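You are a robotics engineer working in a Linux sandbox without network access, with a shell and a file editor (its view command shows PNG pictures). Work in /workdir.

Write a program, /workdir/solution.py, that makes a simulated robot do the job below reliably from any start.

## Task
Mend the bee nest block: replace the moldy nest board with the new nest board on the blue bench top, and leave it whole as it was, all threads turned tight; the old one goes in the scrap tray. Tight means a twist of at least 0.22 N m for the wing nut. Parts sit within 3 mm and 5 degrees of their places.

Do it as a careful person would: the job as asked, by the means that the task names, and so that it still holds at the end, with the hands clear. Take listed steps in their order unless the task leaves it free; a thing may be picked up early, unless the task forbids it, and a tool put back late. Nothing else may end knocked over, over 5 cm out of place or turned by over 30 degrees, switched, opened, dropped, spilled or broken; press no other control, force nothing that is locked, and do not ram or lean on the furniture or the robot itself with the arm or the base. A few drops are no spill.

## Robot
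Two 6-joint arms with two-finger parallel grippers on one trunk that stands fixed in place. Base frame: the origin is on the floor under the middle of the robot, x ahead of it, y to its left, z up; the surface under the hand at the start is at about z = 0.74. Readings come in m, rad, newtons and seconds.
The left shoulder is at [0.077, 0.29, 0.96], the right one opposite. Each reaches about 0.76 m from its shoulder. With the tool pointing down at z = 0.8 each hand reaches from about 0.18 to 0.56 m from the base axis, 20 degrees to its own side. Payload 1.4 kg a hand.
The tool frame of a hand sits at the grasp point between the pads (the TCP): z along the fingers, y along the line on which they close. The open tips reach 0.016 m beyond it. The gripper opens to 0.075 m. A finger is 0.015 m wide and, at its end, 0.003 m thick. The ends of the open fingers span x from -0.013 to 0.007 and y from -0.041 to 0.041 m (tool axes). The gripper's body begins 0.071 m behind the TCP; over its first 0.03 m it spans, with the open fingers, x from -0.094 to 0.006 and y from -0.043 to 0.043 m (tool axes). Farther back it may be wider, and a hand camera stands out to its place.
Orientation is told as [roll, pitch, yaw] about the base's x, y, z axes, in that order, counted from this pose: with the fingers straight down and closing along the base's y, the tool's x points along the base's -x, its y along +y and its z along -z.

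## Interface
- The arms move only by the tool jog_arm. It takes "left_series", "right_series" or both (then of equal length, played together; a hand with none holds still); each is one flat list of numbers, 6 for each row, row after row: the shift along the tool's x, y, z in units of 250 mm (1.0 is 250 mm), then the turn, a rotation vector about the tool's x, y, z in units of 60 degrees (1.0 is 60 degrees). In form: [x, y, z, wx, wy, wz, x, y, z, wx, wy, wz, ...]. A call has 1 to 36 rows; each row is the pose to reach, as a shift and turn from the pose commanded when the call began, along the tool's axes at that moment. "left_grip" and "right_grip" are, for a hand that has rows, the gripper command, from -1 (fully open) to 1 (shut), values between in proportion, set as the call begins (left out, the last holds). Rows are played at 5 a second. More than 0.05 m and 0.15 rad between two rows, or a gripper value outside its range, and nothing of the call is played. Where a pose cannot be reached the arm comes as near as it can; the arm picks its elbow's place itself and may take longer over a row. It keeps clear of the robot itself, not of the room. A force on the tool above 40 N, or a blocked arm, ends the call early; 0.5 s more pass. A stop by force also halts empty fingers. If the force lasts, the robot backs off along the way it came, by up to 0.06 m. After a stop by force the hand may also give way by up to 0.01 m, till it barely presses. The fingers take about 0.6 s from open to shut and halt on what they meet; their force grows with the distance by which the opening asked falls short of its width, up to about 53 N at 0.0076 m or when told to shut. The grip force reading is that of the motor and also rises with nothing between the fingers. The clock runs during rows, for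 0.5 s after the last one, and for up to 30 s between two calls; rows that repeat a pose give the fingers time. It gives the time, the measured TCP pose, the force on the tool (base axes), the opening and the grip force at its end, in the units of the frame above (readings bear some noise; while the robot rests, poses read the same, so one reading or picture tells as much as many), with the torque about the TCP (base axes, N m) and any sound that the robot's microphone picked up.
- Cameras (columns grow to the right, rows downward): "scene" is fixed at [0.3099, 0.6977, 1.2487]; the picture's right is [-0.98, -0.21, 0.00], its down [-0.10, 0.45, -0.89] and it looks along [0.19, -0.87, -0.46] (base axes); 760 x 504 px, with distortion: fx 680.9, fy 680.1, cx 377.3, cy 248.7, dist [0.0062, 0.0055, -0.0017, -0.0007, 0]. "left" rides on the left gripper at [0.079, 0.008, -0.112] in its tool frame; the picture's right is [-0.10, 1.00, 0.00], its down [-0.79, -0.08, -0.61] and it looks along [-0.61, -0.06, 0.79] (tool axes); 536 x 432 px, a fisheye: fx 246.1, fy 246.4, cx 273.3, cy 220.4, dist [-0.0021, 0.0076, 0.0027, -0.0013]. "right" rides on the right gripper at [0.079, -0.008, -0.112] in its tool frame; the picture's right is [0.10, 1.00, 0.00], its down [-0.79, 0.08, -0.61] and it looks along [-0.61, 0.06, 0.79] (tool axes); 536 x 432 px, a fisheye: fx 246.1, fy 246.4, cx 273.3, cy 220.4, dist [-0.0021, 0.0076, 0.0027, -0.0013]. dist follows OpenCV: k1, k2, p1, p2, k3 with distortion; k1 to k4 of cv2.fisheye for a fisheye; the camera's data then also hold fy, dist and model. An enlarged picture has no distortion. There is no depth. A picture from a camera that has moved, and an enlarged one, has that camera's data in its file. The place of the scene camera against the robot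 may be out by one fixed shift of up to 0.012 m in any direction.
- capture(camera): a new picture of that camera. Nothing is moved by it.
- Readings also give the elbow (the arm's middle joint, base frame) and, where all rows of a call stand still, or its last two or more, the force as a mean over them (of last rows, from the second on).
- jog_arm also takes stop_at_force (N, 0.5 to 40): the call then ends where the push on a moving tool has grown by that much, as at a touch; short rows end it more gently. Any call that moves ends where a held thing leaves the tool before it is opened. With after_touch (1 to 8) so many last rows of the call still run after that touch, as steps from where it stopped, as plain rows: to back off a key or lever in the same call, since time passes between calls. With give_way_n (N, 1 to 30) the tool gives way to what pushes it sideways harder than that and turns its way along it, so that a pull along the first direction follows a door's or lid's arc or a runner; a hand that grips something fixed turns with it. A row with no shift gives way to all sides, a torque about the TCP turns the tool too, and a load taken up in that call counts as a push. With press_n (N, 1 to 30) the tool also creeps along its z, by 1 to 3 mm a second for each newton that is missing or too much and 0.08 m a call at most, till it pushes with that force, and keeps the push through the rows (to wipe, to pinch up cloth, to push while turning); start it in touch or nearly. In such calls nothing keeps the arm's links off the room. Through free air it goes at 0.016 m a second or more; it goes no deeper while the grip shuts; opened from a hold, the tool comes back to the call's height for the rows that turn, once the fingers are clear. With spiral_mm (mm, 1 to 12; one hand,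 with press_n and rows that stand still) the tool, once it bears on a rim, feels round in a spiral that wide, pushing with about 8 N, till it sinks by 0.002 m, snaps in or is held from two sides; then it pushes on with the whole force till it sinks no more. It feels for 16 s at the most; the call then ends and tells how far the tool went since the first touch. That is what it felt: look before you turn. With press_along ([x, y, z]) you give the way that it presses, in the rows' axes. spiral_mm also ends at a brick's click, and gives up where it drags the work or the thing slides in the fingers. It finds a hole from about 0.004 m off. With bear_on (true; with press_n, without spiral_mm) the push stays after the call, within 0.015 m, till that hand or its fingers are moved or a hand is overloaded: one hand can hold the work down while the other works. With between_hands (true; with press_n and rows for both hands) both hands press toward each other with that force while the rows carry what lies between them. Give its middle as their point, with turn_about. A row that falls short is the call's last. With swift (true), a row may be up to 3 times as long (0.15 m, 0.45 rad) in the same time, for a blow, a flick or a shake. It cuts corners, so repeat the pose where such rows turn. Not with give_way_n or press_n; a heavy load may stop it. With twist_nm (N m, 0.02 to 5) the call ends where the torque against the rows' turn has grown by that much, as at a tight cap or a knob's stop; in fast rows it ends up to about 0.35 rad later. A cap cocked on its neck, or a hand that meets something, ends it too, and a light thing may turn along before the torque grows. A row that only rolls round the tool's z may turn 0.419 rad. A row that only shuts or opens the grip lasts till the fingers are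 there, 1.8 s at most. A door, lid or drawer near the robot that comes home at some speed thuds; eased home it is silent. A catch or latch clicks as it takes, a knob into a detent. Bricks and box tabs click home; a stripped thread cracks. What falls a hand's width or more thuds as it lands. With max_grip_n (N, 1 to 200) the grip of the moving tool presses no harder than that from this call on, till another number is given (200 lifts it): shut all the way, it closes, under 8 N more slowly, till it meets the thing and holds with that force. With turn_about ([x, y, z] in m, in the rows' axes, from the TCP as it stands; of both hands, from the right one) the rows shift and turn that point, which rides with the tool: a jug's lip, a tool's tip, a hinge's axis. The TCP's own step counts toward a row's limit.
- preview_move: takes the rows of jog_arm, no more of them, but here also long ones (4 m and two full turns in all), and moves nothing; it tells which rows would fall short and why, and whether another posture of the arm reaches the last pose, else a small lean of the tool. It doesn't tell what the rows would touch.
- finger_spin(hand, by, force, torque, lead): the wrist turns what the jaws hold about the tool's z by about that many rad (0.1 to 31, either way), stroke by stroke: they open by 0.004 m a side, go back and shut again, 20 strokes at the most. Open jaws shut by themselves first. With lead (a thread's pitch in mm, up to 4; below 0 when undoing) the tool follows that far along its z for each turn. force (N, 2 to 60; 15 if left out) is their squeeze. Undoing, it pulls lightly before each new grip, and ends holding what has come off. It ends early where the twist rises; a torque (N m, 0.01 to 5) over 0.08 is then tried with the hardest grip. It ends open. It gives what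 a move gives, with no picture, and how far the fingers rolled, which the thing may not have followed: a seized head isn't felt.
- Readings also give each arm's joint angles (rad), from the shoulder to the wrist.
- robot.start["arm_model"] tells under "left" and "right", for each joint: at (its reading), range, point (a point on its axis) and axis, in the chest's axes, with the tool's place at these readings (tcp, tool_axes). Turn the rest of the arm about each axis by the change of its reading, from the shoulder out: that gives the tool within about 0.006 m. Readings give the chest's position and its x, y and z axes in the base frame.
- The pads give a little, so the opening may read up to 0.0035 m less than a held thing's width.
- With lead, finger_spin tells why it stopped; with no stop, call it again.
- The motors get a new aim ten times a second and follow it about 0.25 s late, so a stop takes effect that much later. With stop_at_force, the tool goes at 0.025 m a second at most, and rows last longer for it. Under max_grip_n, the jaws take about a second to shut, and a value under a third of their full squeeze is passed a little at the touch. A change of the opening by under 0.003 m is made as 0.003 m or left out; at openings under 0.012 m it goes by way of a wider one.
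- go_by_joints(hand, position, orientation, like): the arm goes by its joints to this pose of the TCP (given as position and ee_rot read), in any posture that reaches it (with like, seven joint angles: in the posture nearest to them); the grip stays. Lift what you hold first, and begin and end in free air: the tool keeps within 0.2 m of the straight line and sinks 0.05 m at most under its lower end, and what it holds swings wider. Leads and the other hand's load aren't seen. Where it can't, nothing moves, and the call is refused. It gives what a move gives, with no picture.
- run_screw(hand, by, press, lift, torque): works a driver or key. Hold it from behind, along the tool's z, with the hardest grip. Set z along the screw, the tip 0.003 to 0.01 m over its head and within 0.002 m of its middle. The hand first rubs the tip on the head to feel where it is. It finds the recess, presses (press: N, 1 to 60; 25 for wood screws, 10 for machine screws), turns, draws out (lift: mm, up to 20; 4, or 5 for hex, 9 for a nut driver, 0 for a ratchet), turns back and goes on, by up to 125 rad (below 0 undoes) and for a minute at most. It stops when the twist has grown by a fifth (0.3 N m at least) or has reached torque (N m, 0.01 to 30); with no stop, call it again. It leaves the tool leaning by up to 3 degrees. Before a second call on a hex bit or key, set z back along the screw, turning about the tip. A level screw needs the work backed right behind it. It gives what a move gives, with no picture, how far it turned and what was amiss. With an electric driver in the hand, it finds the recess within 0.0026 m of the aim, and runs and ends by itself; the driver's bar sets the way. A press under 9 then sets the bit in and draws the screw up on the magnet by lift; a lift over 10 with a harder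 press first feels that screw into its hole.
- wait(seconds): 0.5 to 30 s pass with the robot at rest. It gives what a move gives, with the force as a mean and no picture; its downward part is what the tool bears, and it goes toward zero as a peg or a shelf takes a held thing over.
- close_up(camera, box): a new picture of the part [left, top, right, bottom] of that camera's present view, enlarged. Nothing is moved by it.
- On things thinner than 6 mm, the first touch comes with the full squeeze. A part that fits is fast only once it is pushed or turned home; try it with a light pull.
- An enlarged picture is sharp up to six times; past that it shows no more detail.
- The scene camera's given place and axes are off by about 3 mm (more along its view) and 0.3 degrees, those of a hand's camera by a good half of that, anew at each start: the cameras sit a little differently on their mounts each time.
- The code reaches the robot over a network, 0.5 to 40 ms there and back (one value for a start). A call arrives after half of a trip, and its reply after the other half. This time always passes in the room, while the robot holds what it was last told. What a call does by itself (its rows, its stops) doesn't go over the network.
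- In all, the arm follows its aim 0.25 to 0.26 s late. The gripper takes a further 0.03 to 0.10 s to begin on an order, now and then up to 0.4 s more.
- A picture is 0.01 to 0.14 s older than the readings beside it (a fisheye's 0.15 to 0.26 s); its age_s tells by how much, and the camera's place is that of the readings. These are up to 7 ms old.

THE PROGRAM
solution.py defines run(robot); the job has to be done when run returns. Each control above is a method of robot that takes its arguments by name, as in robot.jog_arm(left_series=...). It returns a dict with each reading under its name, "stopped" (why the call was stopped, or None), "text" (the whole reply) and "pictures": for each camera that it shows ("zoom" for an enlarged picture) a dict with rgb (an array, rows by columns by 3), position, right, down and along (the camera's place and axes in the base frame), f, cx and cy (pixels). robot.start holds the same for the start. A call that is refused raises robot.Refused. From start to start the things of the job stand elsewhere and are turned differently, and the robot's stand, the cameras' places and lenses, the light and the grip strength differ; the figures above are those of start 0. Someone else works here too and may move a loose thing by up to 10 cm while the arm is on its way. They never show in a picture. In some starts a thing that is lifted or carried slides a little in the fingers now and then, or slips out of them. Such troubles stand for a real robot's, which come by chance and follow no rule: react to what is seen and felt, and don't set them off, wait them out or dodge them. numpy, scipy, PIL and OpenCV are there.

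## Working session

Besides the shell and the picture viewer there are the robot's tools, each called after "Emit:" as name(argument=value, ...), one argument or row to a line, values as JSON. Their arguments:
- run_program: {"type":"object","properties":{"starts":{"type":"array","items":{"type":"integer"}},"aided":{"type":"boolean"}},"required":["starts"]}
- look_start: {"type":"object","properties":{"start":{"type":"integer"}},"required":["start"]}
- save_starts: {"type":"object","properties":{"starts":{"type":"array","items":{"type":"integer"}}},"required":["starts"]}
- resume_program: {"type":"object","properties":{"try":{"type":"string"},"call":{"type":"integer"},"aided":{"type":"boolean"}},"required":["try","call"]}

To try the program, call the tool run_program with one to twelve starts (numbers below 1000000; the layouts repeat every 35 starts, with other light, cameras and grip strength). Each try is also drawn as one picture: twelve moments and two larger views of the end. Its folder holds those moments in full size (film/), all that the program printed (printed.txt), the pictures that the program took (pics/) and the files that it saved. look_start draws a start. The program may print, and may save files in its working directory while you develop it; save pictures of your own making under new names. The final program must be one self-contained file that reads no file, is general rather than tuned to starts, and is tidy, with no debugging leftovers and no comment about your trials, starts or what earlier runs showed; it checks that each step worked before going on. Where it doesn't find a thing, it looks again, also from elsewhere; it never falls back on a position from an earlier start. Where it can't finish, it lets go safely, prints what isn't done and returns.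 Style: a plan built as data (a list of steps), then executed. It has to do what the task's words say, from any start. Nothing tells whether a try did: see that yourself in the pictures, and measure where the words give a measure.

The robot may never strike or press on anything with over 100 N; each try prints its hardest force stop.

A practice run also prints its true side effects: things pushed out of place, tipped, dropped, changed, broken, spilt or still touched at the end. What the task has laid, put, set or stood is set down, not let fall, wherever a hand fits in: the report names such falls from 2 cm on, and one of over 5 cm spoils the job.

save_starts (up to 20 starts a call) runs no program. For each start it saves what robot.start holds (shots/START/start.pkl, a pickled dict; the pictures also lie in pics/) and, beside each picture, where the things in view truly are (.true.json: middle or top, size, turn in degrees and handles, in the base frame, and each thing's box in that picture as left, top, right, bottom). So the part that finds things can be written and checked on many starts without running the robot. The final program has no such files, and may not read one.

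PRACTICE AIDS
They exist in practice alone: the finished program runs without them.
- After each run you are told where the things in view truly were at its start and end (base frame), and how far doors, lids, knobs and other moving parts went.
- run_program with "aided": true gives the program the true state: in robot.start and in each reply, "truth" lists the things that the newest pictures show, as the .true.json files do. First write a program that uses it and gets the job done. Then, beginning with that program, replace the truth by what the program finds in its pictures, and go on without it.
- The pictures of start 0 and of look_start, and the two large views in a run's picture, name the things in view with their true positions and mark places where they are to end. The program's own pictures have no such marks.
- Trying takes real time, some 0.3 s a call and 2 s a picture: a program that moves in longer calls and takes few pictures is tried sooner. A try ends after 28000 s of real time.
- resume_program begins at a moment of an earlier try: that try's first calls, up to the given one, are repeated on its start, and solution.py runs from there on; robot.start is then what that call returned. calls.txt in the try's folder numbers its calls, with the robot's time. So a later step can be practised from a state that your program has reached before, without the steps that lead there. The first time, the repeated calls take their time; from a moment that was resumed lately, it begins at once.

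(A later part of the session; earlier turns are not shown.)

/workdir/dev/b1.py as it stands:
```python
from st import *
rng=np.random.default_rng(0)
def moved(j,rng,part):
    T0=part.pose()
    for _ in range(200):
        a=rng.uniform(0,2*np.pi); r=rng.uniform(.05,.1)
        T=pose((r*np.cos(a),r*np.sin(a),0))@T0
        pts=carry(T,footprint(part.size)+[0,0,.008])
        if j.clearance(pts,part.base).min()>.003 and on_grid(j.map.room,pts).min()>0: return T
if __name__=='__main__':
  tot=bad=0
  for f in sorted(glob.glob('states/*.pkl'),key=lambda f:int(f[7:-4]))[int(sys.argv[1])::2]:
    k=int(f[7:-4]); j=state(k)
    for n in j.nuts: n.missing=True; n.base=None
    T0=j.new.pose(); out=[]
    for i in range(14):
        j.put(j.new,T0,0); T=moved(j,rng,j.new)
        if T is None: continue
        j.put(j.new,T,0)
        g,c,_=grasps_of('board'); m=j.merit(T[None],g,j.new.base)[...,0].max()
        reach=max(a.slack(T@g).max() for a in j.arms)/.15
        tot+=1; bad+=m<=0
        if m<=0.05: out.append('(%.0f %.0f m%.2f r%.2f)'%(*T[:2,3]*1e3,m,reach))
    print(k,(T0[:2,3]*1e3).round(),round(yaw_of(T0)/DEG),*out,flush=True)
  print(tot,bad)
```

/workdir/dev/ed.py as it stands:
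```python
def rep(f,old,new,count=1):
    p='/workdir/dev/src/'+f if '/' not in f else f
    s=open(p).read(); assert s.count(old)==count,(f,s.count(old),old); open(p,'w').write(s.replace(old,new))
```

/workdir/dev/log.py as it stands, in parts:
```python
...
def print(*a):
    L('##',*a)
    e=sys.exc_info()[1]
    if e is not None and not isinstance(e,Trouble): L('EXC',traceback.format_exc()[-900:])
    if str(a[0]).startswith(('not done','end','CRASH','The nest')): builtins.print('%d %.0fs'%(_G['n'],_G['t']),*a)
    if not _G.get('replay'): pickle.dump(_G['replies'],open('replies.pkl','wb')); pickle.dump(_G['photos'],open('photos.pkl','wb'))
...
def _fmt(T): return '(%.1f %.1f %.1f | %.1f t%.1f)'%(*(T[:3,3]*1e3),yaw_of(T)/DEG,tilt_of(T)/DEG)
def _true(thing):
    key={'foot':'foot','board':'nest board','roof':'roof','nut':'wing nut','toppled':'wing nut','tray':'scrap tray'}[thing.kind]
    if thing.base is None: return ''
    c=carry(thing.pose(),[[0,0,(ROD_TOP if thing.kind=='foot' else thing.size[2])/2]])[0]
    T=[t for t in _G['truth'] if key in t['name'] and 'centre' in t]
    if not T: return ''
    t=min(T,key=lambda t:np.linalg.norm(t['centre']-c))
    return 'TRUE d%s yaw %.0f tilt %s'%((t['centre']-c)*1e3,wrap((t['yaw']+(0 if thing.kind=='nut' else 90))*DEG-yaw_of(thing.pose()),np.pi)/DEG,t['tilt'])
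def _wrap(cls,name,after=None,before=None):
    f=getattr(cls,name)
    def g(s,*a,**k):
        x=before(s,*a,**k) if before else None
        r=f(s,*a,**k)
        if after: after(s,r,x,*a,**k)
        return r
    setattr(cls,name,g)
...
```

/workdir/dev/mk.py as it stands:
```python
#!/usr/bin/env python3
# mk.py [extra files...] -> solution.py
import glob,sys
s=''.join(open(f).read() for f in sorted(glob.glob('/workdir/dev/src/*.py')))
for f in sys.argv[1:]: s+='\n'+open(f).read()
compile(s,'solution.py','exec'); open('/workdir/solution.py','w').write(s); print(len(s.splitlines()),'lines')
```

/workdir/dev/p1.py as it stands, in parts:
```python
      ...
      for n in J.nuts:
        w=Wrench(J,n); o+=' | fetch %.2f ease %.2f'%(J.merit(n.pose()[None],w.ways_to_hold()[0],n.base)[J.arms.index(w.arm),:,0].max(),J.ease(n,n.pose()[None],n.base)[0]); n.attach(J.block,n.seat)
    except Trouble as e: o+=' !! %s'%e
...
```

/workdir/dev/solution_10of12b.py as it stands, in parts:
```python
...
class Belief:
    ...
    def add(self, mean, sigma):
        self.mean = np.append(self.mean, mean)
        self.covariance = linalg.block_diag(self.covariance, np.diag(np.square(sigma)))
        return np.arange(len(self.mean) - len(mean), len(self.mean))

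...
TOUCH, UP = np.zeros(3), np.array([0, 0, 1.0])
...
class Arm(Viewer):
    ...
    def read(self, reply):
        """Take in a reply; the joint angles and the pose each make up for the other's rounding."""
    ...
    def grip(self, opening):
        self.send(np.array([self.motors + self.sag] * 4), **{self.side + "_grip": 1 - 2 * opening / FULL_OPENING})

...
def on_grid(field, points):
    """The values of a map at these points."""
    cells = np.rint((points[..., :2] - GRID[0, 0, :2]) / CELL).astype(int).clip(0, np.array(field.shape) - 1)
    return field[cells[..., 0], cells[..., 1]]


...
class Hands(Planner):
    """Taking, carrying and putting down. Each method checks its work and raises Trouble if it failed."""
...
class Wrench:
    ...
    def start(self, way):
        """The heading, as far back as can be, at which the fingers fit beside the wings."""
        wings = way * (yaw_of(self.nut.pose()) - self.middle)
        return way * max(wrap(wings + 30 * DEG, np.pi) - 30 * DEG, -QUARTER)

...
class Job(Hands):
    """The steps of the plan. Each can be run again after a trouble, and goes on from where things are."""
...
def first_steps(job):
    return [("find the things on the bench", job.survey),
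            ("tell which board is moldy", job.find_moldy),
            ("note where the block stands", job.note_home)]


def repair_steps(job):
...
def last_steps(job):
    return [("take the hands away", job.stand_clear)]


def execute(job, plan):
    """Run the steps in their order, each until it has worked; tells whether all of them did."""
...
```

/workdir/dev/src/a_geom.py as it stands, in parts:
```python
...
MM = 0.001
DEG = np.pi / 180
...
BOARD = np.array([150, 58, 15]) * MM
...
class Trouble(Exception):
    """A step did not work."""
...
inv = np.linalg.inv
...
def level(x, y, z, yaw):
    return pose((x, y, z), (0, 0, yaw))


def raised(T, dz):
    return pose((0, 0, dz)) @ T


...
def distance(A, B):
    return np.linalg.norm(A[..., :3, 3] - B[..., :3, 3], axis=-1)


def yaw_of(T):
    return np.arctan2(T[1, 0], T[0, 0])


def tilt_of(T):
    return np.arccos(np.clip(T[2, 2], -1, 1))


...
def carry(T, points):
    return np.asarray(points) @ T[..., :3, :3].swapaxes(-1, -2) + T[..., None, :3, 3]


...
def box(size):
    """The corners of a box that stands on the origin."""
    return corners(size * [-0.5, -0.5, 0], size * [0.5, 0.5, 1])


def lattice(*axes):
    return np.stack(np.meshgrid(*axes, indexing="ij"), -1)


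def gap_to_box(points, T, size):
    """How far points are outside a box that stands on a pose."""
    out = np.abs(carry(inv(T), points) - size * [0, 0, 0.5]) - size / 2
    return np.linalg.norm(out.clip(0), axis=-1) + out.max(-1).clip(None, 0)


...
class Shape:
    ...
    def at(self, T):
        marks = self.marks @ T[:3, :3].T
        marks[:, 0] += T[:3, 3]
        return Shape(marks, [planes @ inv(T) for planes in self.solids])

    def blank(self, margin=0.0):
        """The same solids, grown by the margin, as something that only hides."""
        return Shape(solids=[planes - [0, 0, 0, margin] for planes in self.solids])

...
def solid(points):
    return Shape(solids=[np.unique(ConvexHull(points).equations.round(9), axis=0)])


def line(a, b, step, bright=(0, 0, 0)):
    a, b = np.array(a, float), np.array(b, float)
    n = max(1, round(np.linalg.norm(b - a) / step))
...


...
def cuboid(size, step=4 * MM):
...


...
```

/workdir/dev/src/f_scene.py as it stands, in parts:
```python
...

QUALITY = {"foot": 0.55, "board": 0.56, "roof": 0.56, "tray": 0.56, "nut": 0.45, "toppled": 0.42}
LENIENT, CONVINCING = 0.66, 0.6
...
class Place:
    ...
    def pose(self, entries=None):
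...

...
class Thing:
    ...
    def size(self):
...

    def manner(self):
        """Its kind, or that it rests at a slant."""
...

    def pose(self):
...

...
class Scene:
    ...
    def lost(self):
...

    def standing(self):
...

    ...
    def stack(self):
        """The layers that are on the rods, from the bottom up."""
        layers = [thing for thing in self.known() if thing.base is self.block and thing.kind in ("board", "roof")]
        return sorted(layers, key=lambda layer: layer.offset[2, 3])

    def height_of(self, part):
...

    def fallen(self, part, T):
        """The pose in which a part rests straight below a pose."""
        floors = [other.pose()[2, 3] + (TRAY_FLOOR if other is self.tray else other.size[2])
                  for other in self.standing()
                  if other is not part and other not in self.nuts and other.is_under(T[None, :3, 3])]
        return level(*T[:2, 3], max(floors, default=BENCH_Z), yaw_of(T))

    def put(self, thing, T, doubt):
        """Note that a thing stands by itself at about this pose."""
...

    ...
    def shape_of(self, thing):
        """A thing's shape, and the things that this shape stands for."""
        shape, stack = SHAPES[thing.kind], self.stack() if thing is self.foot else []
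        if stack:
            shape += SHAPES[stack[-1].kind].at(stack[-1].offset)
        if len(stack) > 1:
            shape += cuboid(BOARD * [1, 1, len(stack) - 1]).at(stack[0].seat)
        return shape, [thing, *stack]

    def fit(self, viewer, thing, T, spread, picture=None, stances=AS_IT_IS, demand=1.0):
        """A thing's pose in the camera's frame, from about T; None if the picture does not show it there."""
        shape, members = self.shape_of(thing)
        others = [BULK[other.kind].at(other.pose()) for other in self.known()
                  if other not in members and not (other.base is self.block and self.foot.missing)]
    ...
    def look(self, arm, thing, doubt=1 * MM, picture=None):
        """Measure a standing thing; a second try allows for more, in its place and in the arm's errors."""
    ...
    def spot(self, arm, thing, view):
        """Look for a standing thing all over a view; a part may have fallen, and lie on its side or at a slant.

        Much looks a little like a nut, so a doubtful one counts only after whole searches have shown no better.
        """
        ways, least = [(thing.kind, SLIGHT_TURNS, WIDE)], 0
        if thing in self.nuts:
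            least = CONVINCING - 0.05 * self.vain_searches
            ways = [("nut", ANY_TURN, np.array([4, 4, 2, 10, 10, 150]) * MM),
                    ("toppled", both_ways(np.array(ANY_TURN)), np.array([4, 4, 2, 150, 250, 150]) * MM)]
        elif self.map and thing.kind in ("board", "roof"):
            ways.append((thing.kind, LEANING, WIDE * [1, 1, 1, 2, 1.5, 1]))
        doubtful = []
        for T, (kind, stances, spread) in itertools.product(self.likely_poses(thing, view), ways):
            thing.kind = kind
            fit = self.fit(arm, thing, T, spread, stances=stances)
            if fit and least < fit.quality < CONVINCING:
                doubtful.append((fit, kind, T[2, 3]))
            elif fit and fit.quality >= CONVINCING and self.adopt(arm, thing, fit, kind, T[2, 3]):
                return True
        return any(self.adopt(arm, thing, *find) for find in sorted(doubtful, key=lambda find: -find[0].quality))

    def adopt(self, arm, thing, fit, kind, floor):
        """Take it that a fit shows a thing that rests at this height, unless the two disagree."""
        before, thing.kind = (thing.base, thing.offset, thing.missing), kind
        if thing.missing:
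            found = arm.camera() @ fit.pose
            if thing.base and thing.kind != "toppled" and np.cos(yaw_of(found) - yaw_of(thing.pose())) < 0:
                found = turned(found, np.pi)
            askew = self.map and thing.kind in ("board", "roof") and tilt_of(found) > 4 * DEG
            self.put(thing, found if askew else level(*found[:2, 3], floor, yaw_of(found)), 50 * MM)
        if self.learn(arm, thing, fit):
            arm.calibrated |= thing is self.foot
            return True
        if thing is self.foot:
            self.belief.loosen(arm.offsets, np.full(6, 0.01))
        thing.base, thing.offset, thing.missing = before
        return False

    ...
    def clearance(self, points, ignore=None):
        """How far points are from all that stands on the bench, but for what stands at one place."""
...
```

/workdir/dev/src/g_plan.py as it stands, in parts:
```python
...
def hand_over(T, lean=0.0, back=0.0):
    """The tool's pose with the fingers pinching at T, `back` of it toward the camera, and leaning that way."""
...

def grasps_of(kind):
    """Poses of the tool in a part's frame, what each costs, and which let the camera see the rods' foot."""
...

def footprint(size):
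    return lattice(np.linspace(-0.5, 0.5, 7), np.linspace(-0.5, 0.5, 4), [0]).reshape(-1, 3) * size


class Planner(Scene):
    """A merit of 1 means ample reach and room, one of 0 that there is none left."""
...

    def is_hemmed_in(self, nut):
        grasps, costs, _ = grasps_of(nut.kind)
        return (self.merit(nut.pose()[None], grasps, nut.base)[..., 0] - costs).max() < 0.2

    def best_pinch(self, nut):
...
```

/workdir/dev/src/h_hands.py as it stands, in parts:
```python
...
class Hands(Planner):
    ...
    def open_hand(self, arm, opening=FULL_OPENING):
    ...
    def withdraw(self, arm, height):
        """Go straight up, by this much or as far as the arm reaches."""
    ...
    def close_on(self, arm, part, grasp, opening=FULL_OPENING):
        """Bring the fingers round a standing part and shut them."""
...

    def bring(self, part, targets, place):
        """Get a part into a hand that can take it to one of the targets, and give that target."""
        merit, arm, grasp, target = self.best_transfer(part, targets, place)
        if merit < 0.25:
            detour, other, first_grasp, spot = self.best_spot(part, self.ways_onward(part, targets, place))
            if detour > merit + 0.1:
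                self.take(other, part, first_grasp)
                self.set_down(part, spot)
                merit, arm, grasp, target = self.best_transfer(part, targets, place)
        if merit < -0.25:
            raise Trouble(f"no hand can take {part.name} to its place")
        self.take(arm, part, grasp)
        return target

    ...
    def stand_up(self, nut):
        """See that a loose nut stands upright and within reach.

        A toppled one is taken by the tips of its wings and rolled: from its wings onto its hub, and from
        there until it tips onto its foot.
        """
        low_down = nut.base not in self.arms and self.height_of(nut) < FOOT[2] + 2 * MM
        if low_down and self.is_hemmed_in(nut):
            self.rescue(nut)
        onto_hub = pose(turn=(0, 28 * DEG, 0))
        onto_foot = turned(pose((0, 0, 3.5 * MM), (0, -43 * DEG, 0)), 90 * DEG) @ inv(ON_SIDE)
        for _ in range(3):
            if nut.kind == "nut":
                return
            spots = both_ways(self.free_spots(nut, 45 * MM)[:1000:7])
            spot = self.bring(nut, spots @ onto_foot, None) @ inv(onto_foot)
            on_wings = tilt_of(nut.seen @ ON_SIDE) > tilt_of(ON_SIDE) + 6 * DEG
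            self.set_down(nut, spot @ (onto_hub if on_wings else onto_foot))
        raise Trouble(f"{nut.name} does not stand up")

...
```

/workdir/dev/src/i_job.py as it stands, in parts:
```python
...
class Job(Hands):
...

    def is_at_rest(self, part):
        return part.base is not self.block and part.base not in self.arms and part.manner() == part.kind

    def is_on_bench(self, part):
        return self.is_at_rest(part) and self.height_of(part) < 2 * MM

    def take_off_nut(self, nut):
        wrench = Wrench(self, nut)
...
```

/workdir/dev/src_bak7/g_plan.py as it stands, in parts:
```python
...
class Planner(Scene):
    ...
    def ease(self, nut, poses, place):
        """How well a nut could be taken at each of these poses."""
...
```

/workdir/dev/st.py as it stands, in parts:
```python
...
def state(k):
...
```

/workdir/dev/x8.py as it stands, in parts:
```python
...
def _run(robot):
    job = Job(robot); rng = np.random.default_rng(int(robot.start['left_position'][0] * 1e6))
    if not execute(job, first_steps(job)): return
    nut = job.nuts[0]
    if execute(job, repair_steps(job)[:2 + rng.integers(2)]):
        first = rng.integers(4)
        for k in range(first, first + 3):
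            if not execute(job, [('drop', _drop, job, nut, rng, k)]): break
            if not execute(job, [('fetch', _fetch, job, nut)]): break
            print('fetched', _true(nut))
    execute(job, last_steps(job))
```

View /workdir/dev/v.png

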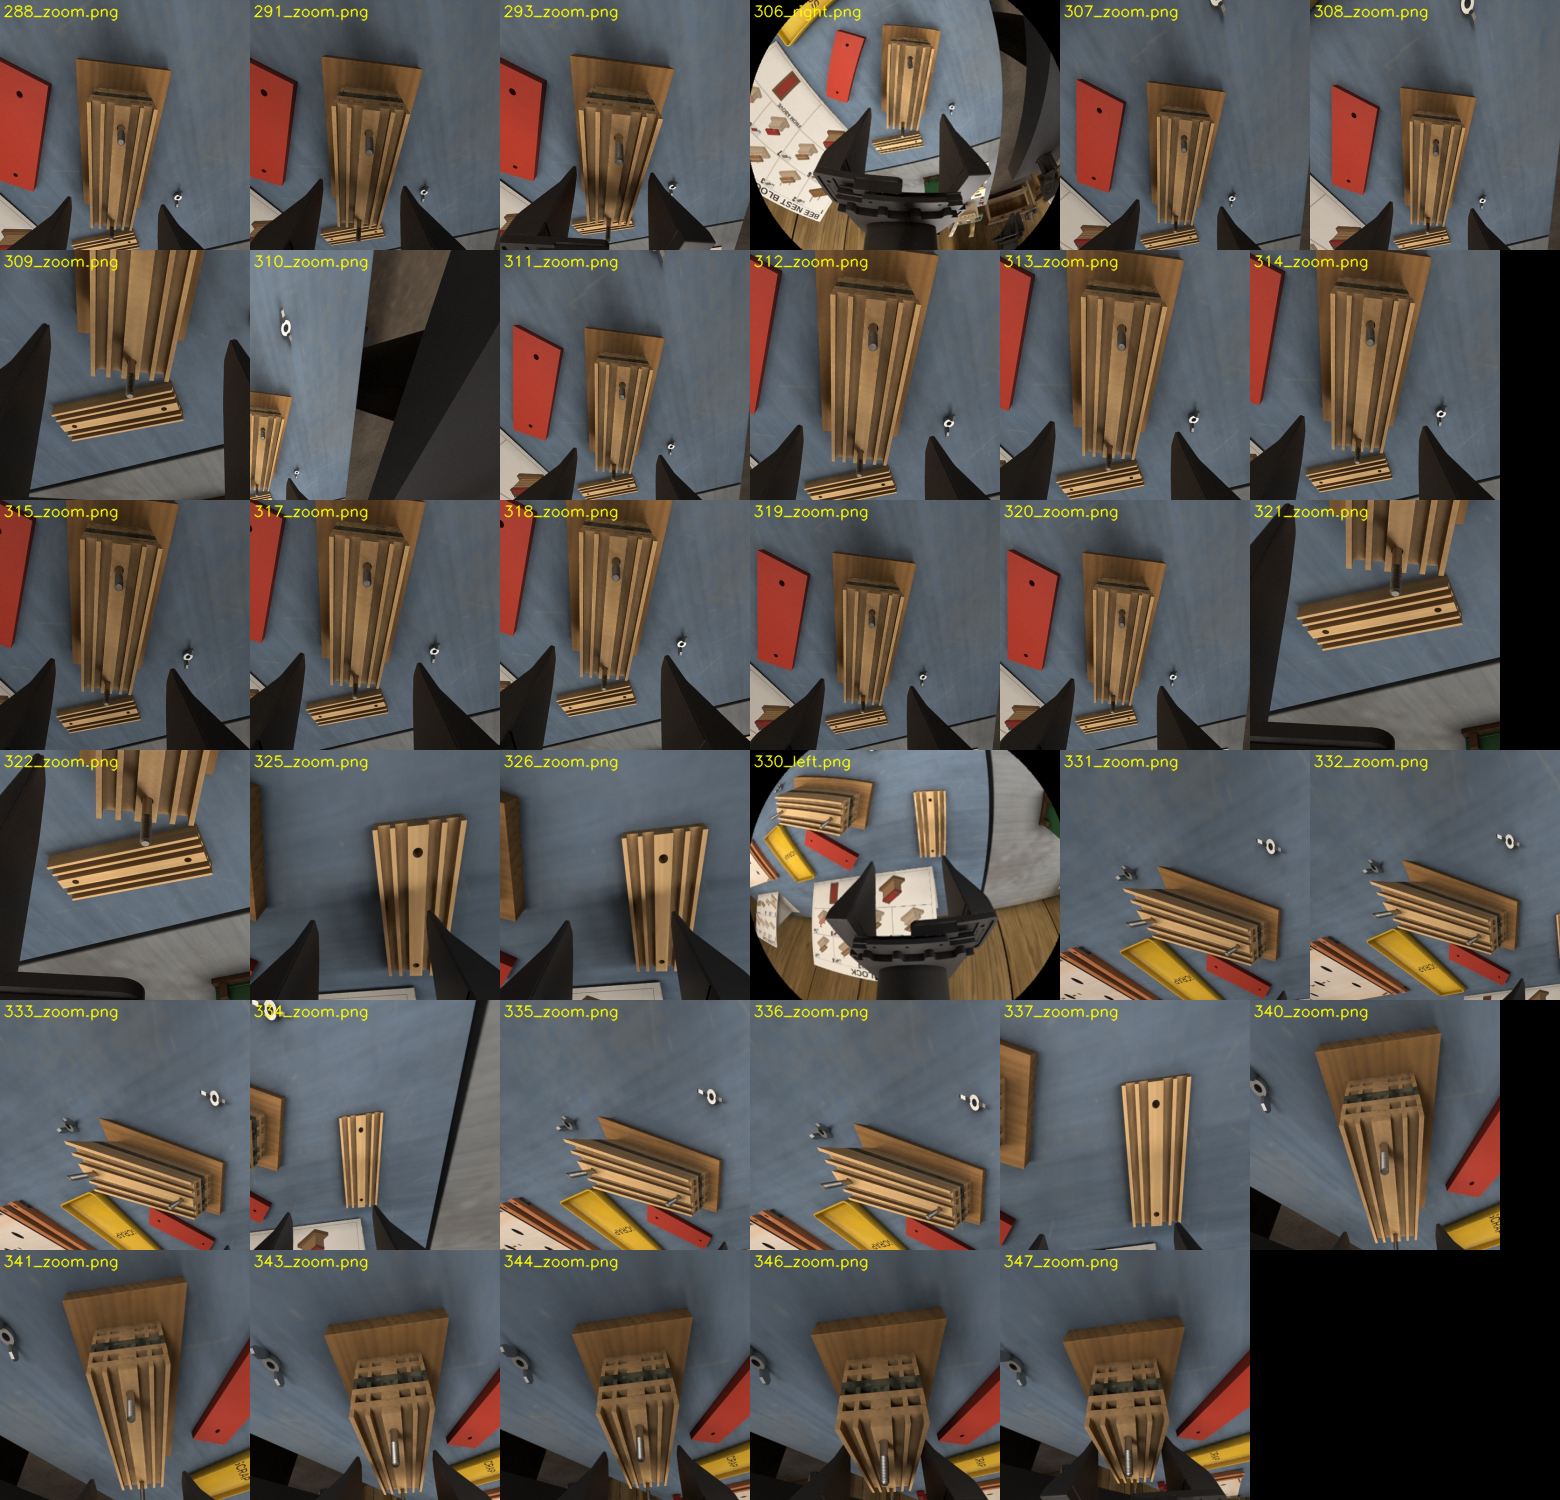

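```bash
cd /workdir/runs; cat > /tmp/z.py <<'E'
import glob,re
import numpy as np
for f in sorted(glob.glob('/workdir/runs/0[123]*/log.txt')):
    L=open(f).read().split('\n')
    for i,l in enumerate(L):
        m=re.search(r'spot\? (the new nest board|nest board \d|the roof|the moldy board) \w+ True',l)
        if m and int(l.split()[0])>40:
            for k in range(i-1,i-4,-1):
                if ' fit ' in L[k]: print(f[14:-8],L[k][12:110],'|',l[l.find('True')+5:][:80]); break
E
python3 /tmp/z.py | tail -50
```

```text
017_start26    fit the roof r q 0.88 n 154 d [  -5.1   -2.9    1.6   -2.7    3.6 -174.4] sd [ 0.1  0.2  0.3 14 | (354.9 -288.7 740.0 | 80.0 t0.0) TRUE d[4.1 1.7 0. ] yaw -0 tilt 0
017_start30    fit the roof r q 0.80 n 154 d [-20.1  -7.7   0.6   5.9   6.1  13.2] sd [ 0.1  0.3  0.4 18.3  4. | (297.7 -39.3 740.0 | 60.6 t0.0) TRUE d[2.3 1.3 0. ] yaw -1 tilt 0
017_start7    fit the new nest board l q 0.89 n 305 d [   0.7    1.1    0.7   19.3   -1.3 -167.9] sd [0.1 0.1 | (355.8 204.7 740.0 | 50.4 t0.0) TRUE d[ 3.2 -2.7 -0.5] yaw -1 tilt 0
017_start7    fit nest board 4 l q 0.86 n 275 d [  3.7  -0.6   0.2   3.4  -5.7 153.5] sd [ 0.1  0.2  0.3 12.4 | (280.3 25.1 771.0 | 58.8 t0.0) TRUE d[ 3.7 -3.1 -0.5] yaw -1 tilt 0
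023_start87    fit the new nest board l q 0.84 n 299 d [  0.8  -0.7  -0.  -27.4  -3.6   4.9] sd [0.2 0.1 0.3 6 | (531.8 320.2 740.0 | 170.3 t0.0) TRUE d[ 8.2 -6.2 -0.5] yaw -0 tilt 0
032_start187    fit the roof l q 0.89 d [  1.8   2.2  -0.7   9.3  -5.4 194. ] sd [0.2 0.1 0.3 5.  2.7 1.1]  | (509.9 52.6 740.0 | 126.2 t0.0) 
032_start197    fit the roof r q 0.90 d [-16.  -23.3  -0.4 -11.9   1.9 125.2] sd [ 0.2  0.2  0.4 12.   3.4  1.2 | (598.1 -396.6 740.0 | 0.5 t0.0) 
```

```bash
cd /workdir/dev; cat > /tmp/e.py <<'E'
import sys; sys.path.insert(0,'/workdir/dev')
from ed import rep
rep('g_plan.py','''def footprint(size):
    return lattice(np.linspace(-0.5, 0.5, 7), np.linspace(-0.5, 0.5, 4), [0]).reshape(-1, 3) * size


''','')
rep('a_geom.py','''def gap_to_box(points, T, size):''','''def footprint(size):
    return lattice(np.linspace(-0.5, 0.5, 7), np.linspace(-0.5, 0.5, 4), [0]).reshape(-1, 3) * size


def gap_to_box(points, T, size):''')
rep('f_scene.py','''            shape += cuboid(BOARD * [1, 1, len(stack) - 1]).at(stack[0].seat)
        return shape, [thing, *stack]
''','''            shape += cuboid(BOARD * [1, 1, len(stack) - 1]).at(stack[0].seat)
        for part in self.lost() if stack else []:
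            if part.base is self.block and part.kind in LAYERS:
                on_stack = raised(stack[-1].offset, stack[-1].size[2] - 1 * MM)
                shape += solid(np.vstack(carry(np.array([part.offset, on_stack]), box(part.size)))).blank(1 * MM)
        return shape, [thing, *stack]
''')
rep('f_scene.py','''        """A thing's shape, and the things that this shape stands for."""''',
'''        """A thing's shape and the things that it stands for. The block is blank where a slipped layer may be."""''')
rep('f_scene.py','''thing.base is self.block and thing.kind in ("board", "roof")]''','''thing.base is self.block and thing.kind in LAYERS]''')
rep('f_scene.py','''        elif self.map and thing.kind in ("board", "roof"):''','''        elif self.map and thing.kind in LAYERS:''')
rep('f_scene.py','''            askew = self.map and thing.kind in ("board", "roof") and tilt_of(found) > 4 * DEG
''','''            if thing.kind in LAYERS and self.is_taken(found):
                return False
            askew = self.map and thing.kind in LAYERS and tilt_of(found) > 4 * DEG
''')
rep('f_scene.py','''    def adopt(self, arm, thing, fit, kind, floor):''','''    def is_taken(self, T):
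        """Whether a layer is known to lie at about this pose already; they all look alike."""
        core = carry(T, 0.4 * footprint(BOARD) + [0, 0, BOARD[2] / 2])
        return any(gap_to_box(core, other.pose(), other.size).min() < 0
                   for other in self.standing() if other.kind in LAYERS)

    def adopt(self, arm, thing, fit, kind, floor):''')
rep('f_scene.py','''QUALITY = {''','''LAYERS = ("board", "roof")
QUALITY = {''')
rep('g_plan.py','''    def is_hemmed_in(self, nut):
        grasps, costs, _ = grasps_of(nut.kind)
        return (self.merit(nut.pose()[None], grasps, nut.base)[..., 0] - costs).max() < 0.2
''','''    def ease(self, part, poses):
        """The merit, less the cost, of the best usual grasp of a standing part at each of these poses."""
        grasps, costs, _ = grasps_of(part.kind)
        return (self.merit(poses, grasps, part.base) - costs[:, None]).max((0, 1))

    def best_drag(self, layer):
        """The arm, the pose of its shut fingers over a layer, and a pose to slide it to where it can be taken."""
        here, shifts = layer.pose(), lattice(np.arange(-7, 8), np.arange(-7, 8), [0]).reshape(-1, 3) * 20 * MM
        ways = carry(here, footprint(layer.size) + [0, 0, 8 * MM]) + np.linspace(0, shifts, 6)[:, :, None]
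        room = np.minimum(self.clearance(ways, layer.base), on_grid(self.map.room, ways)).min(-1)
        goals = np.array([pose(shift) @ here for shift in shifts[(room > room[0].clip(None, 8 * MM) - MM).all(0)]])
        worth = self.ease(layer, goals).clip(None, 0.7) - 2 * distance(goals, here)
        best = np.argsort(-worth)[:20]
        touches = np.array([hand_over(level(x * MM, 0, layer.size[2] + 10 * MM, yaw * DEG), lean * DEG)
                            for x in (0, -35, 35) for lean in (9, 22, 32) for yaw in range(0, 360, 30)])
        merit = self.merit(np.array([here, *goals[best]]), touches, layer.base, 0)
        merit = np.minimum(merit[..., :1], merit[..., 1:])
        score = np.minimum(merit, worth[best] + 0.2) + 0.1 * worth[best] - 0.0005 * np.arange(len(touches))[:, None]
        a, g, t = np.unravel_index(score.argmax(), score.shape)
        if merit[a, g, t] < -0.2:
            raise Trouble(f"no hand can get at {layer.name}")
        return self.arms[a], touches[g], goals[best[t]]
''')
rep('h_hands.py','''        if low_down and self.is_hemmed_in(nut):''','''        if low_down and self.ease(nut, nut.pose()[None]) < 0.2:''')
rep('h_hands.py','''    def bring(self, part, targets, place):
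        """Get a part into a hand that can take it to one of the targets, and give that target."""
''','''    def drag(self, layer):
        """Slide a layer over the bench to where it can be taken, with the shut fingers pressed on it."""
        arm, touch, goal = self.best_drag(layer)
        self.close_on(arm, layer, touch, 0)
        for T in (layer.pose(), goal):
            arm.line(raised(T @ touch, -9 * MM), push=-4 * UP)
        self.put(layer, self.fallen(layer, arm.pose() @ inv(touch)), 5 * MM)
        self.withdraw(arm, 45 * MM)
        self.open_hand(arm)
        self.look(arm, layer, 5 * MM)

    def bring(self, part, targets, place):
        """Get a part into a hand that can take it to one of the targets, and give that target."""
        if part.kind in LAYERS and self.is_on_bench(part) and self.ease(part, part.pose()[None]) < 0:
            self.drag(part)
''')
blk='''    def is_at_rest(self, part):
        return part.base is not self.block and part.base not in self.arms and part.manner() == part.kind

    def is_on_bench(self, part):
        return self.is_at_rest(part) and self.height_of(part) < 2 * MM

'''
rep('i_job.py',blk,'')
rep('f_scene.py','''    def fallen(self, part, T):''',blk+'''    def fallen(self, part, T):''')
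E
python3 /tmp/e.py; python3 mk.py; awk 'length>120' src/*.py; grep -n "is_hemmed_in" *.py src/*.py | grep -v ^solution
cat > b3.py <<'E'
from b1 import *
tot=bad=drags=0
for f in sorted(glob.glob('states/*.pkl'),key=lambda f:int(f[7:-4]))[int(sys.argv[1])::2]:
    k=int(f[7:-4]); j=state(k)
    for n in j.nuts: n.missing=True; n.base=None
    j.layers[2:]=[]; j.things=[t for t in j.things if t.base is not j.block or t is j.foot or t in j.layers]
    T0=j.new.pose(); out=['e%.2f'%j.ease(j.new,T0[None])[0]]
    for i in range(25):
        j.put(j.new,T0,0); T=moved(j,rng,j.new)
        if T is None: continue
        j.put(j.new,T,0); e=j.ease(j.new,T[None])[0]; tot+=1
        if e<0:
            t=time.time(); drags+=1
            try:
                arm,touch,goal=j.best_drag(j.new)
                m=j.merit(np.array([T,goal]),touch[None],j.new.base,0)[j.arms.index(arm),0]
                out.append('(%.0f %.0f e%.2f > %s %s lean %.0f m%s e%.2f %.1fs)'%(*T[:2,3]*1e3,e,arm.side[0],((goal-T)[:2,3]*1e3).round(),180-tilt_of(touch)/DEG,m,j.ease(j.new,goal[None])[0],time.time()-t))
            except Trouble: bad+=1; out.append('(%.0f %.0f NONE)'%(*T[:2,3]*1e3,))
    print(k,(T0[:2,3]*1e3).round(),round(yaw_of(T0)/DEG),*out,flush=True)
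print(tot,drags,bad)
E
(python3 b3.py 0 > /tmp/b0 2>&1 & python3 b3.py 1 > /tmp/b1 2>&1; wait); cat /tmp/b0 /tmp/b1
```

```text
2165 lines
n4.py:13:        if j.height_of(nut)<.024 and j.is_hemmed_in(nut):
n4.py:24:                    if j.is_hemmed_in(nut): r+=' still hemmed'
0 [564. 185.] 1 e0.97
2 [378. 313.] 160 e0.97
4 [422. 207.] 121 e0.97
6 [465. 153.] 111 e0.97
8 [356. 286.] 3 e0.97 (279 263 e-0.21 > l [20. -0.] lean 9 m[1. 1.] e0.77 0.8s)
10 [463. 113.] 167 e0.97
12 [428. 162.] 65 e0.97
14 [453. 316.] 165 e0.97
16 [587. 376.] 5 e0.93
18 [458. 359.] 98 e0.97
21 [345. 285.] 34 e0.97
24 [466. 258.] 52 e0.97
26 [487. 259.] 149 e0.97
29 [507. 236.] 108 e0.97
33 [518. 394.] 97 e0.97
375 1 0
1 [370. 268.] 25 e0.97 (276 276 e-0.03 > l [20.  0.] lean 9 m[1. 1.] e0.82 0.8s)
3 [433. 334.] 36 e0.97
5 [499. 315.] 29 e0.97
7 [414. 203.] 49 e0.97
9 [484. 277.] 26 e0.97
11 [324. 279.] 83 e0.97
13 [441. 245.] 174 e0.72
15 [547. 178.] 164 e0.97 (516 126 e-0.26 > l [20. 20.] lean 9 m[0.92 1.  ] e0.83 1.0s) (510 131 e-0.15 > l [20. 20.] lean 9 m[0.91 1.  ] e0.90 1.0s)
17 [491. 274.] 167 e0.97
20 [477. 206.] 22 e0.97
22 [527. 112.] 17 e0.97
25 [418. 148.] 175 e0.97 (467 118 e-0.00 > l [ 0. 40.] lean 9 m[1. 1.] e0.97 0.5s)
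27 [527. 123.] 173 e0.97 (456 59 e-0.21 > l [20. 20.] lean 9 m[1. 1.] e0.83 1.2s)
30 [559. 109.] 79 e0.43 (604 132 e-1.03 > l [-80.  20.] lean 22 m[0.85 1.  ] e0.97 0.4s) (575 54 e-1.03 > l [-20. -80.] lean 32 m[1. 1.] e0.83 0.7s) (619 81 e-1.03 > l [-100.    0.] lean 32 m[1. 1.] e0.97 0.5s) (569 60 e-1.03 > l [-60.  20.] lean 22 m[1. 1.] e0.97 0.8s) (638 169 e-1.03 > l [-100.    0.] lean 32 m[1. 1.] e0.97 0.4s) (609 137 e-1.03 > l [-100.    0.] lean 22 m[1. 1.] e0.97 0.5s) (593 150 e-1.03 > l [-100.   -0.] lean 22 m[1. 1.] e0.97 0.6s) (609 138 e-1.03 > l [-80.  40.] lean 22 m[1. 1.] e0.97 0.4s)
34 [375. 231.] 12 e0.97
375 13 0
```

```bash
cd /workdir/dev; cat > x10.py <<'E'
# ---- practice only: push the new board / the roof out of reach, and let layers slip on the rods
_S={'rng':None,'done':set()}
_glide=Hands.glide
def _slipping(s,part,height):
    up=height>s.height_of(part); key=(part.name,up)
    if part.kind in LAYERS and key not in _S['done']:
        _S['done'].add(key)
        if _S['rng'].random()<(.75 if up else .4):
            h=s.height_of(part); mid=h+(height-h)*_S['rng'].uniform(.1,.9)
            _glide(s,part,mid); L('SLIP',part.name,'at %.0f'%(s.height_of(part)*1e3)); part.base.grip(.07); raise Trouble('slip')
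    _glide(s,part,height)
Hands.glide=_slipping
def _push_out(job,layer):
    if ('out',layer.name) in _S['done']: return
    _S['done'].add(('out',layer.name))
    here=layer.pose(); shifts=lattice(np.arange(-7,8),np.arange(-7,8),[0]).reshape(-1,3)*20*MM
    ways=carry(here,footprint(layer.size)+[0,0,8*MM])+np.linspace(0,shifts,6)[:,:,None]
    room=np.minimum(job.clearance(ways,layer.base),on_grid(job.map.room,ways)).min(-1)
    goals=np.array([pose(sh)@here for sh in shifts[(room>4*MM).all(0)]])
    touches=np.array([hand_over(level(0,0,layer.size[2]+10*MM,yaw*DEG),lean*DEG) for lean in (9,22,32) for yaw in range(0,360,30)])
    e=job.ease(layer,goals)+_S['rng'].normal(0,.05,len(goals)); best=np.argsort(e)[:15]
    m=job.merit(np.array([here,*goals[best]]),touches,layer.base,0); m=np.minimum(m[...,:1],m[...,1:]).clip(None,.4)-.3*e[best]
    a,g,t=np.unravel_index(m.argmax(),m.shape)
    job.best_drag=lambda l:(job.arms[a],touches[g],goals[best[t]])
    try: job.drag(layer)
    finally: del job.best_drag
def _dragged(s,r,x,layer):
    builtins.print('drag',layer.name,_fmt(x),'to',_fmt(_S['goal']),'got',_fmt(layer.pose()),'ease %.2f'%s.ease(layer,layer.pose()[None])[0],_true(layer))
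_co=Hands.drag
def _drag(s,layer):
    f=s.best_drag; r=f(layer); _S['goal']=r[2]; had='best_drag' in s.__dict__
    s.best_drag=lambda l:r
    L(' drag plan',r[0].side,_fmt(r[1]),_fmt(r[2]))
    try: _co(s,layer)
    finally:
        if not had: del s.best_drag
Hands.drag=_drag
_wrap(Hands,'drag',_dragged,lambda s,l:l.pose())
def _run(robot):
    job=Job(robot); _S['rng']=np.random.default_rng(int(robot.start['left_position'][0]*1e6))
    if not execute(job,first_steps(job)): return
    plan=[]
    for step in repair_steps(job):
        if step[0].startswith('screw'): break
        if step[1]==job.put_on and step[2] in (job.new,job.layers[-1]) and (step[2] is job.new or job.is_on_bench): plan.append(('push out',lambda l:job.is_on_bench(l) and _push_out(job,l),step[2]))
        plan.append(step)
    execute(job,plan); execute(job,last_steps(job))
E
python3 mk.py log.py x10.py
```

```text
2301 lines
```

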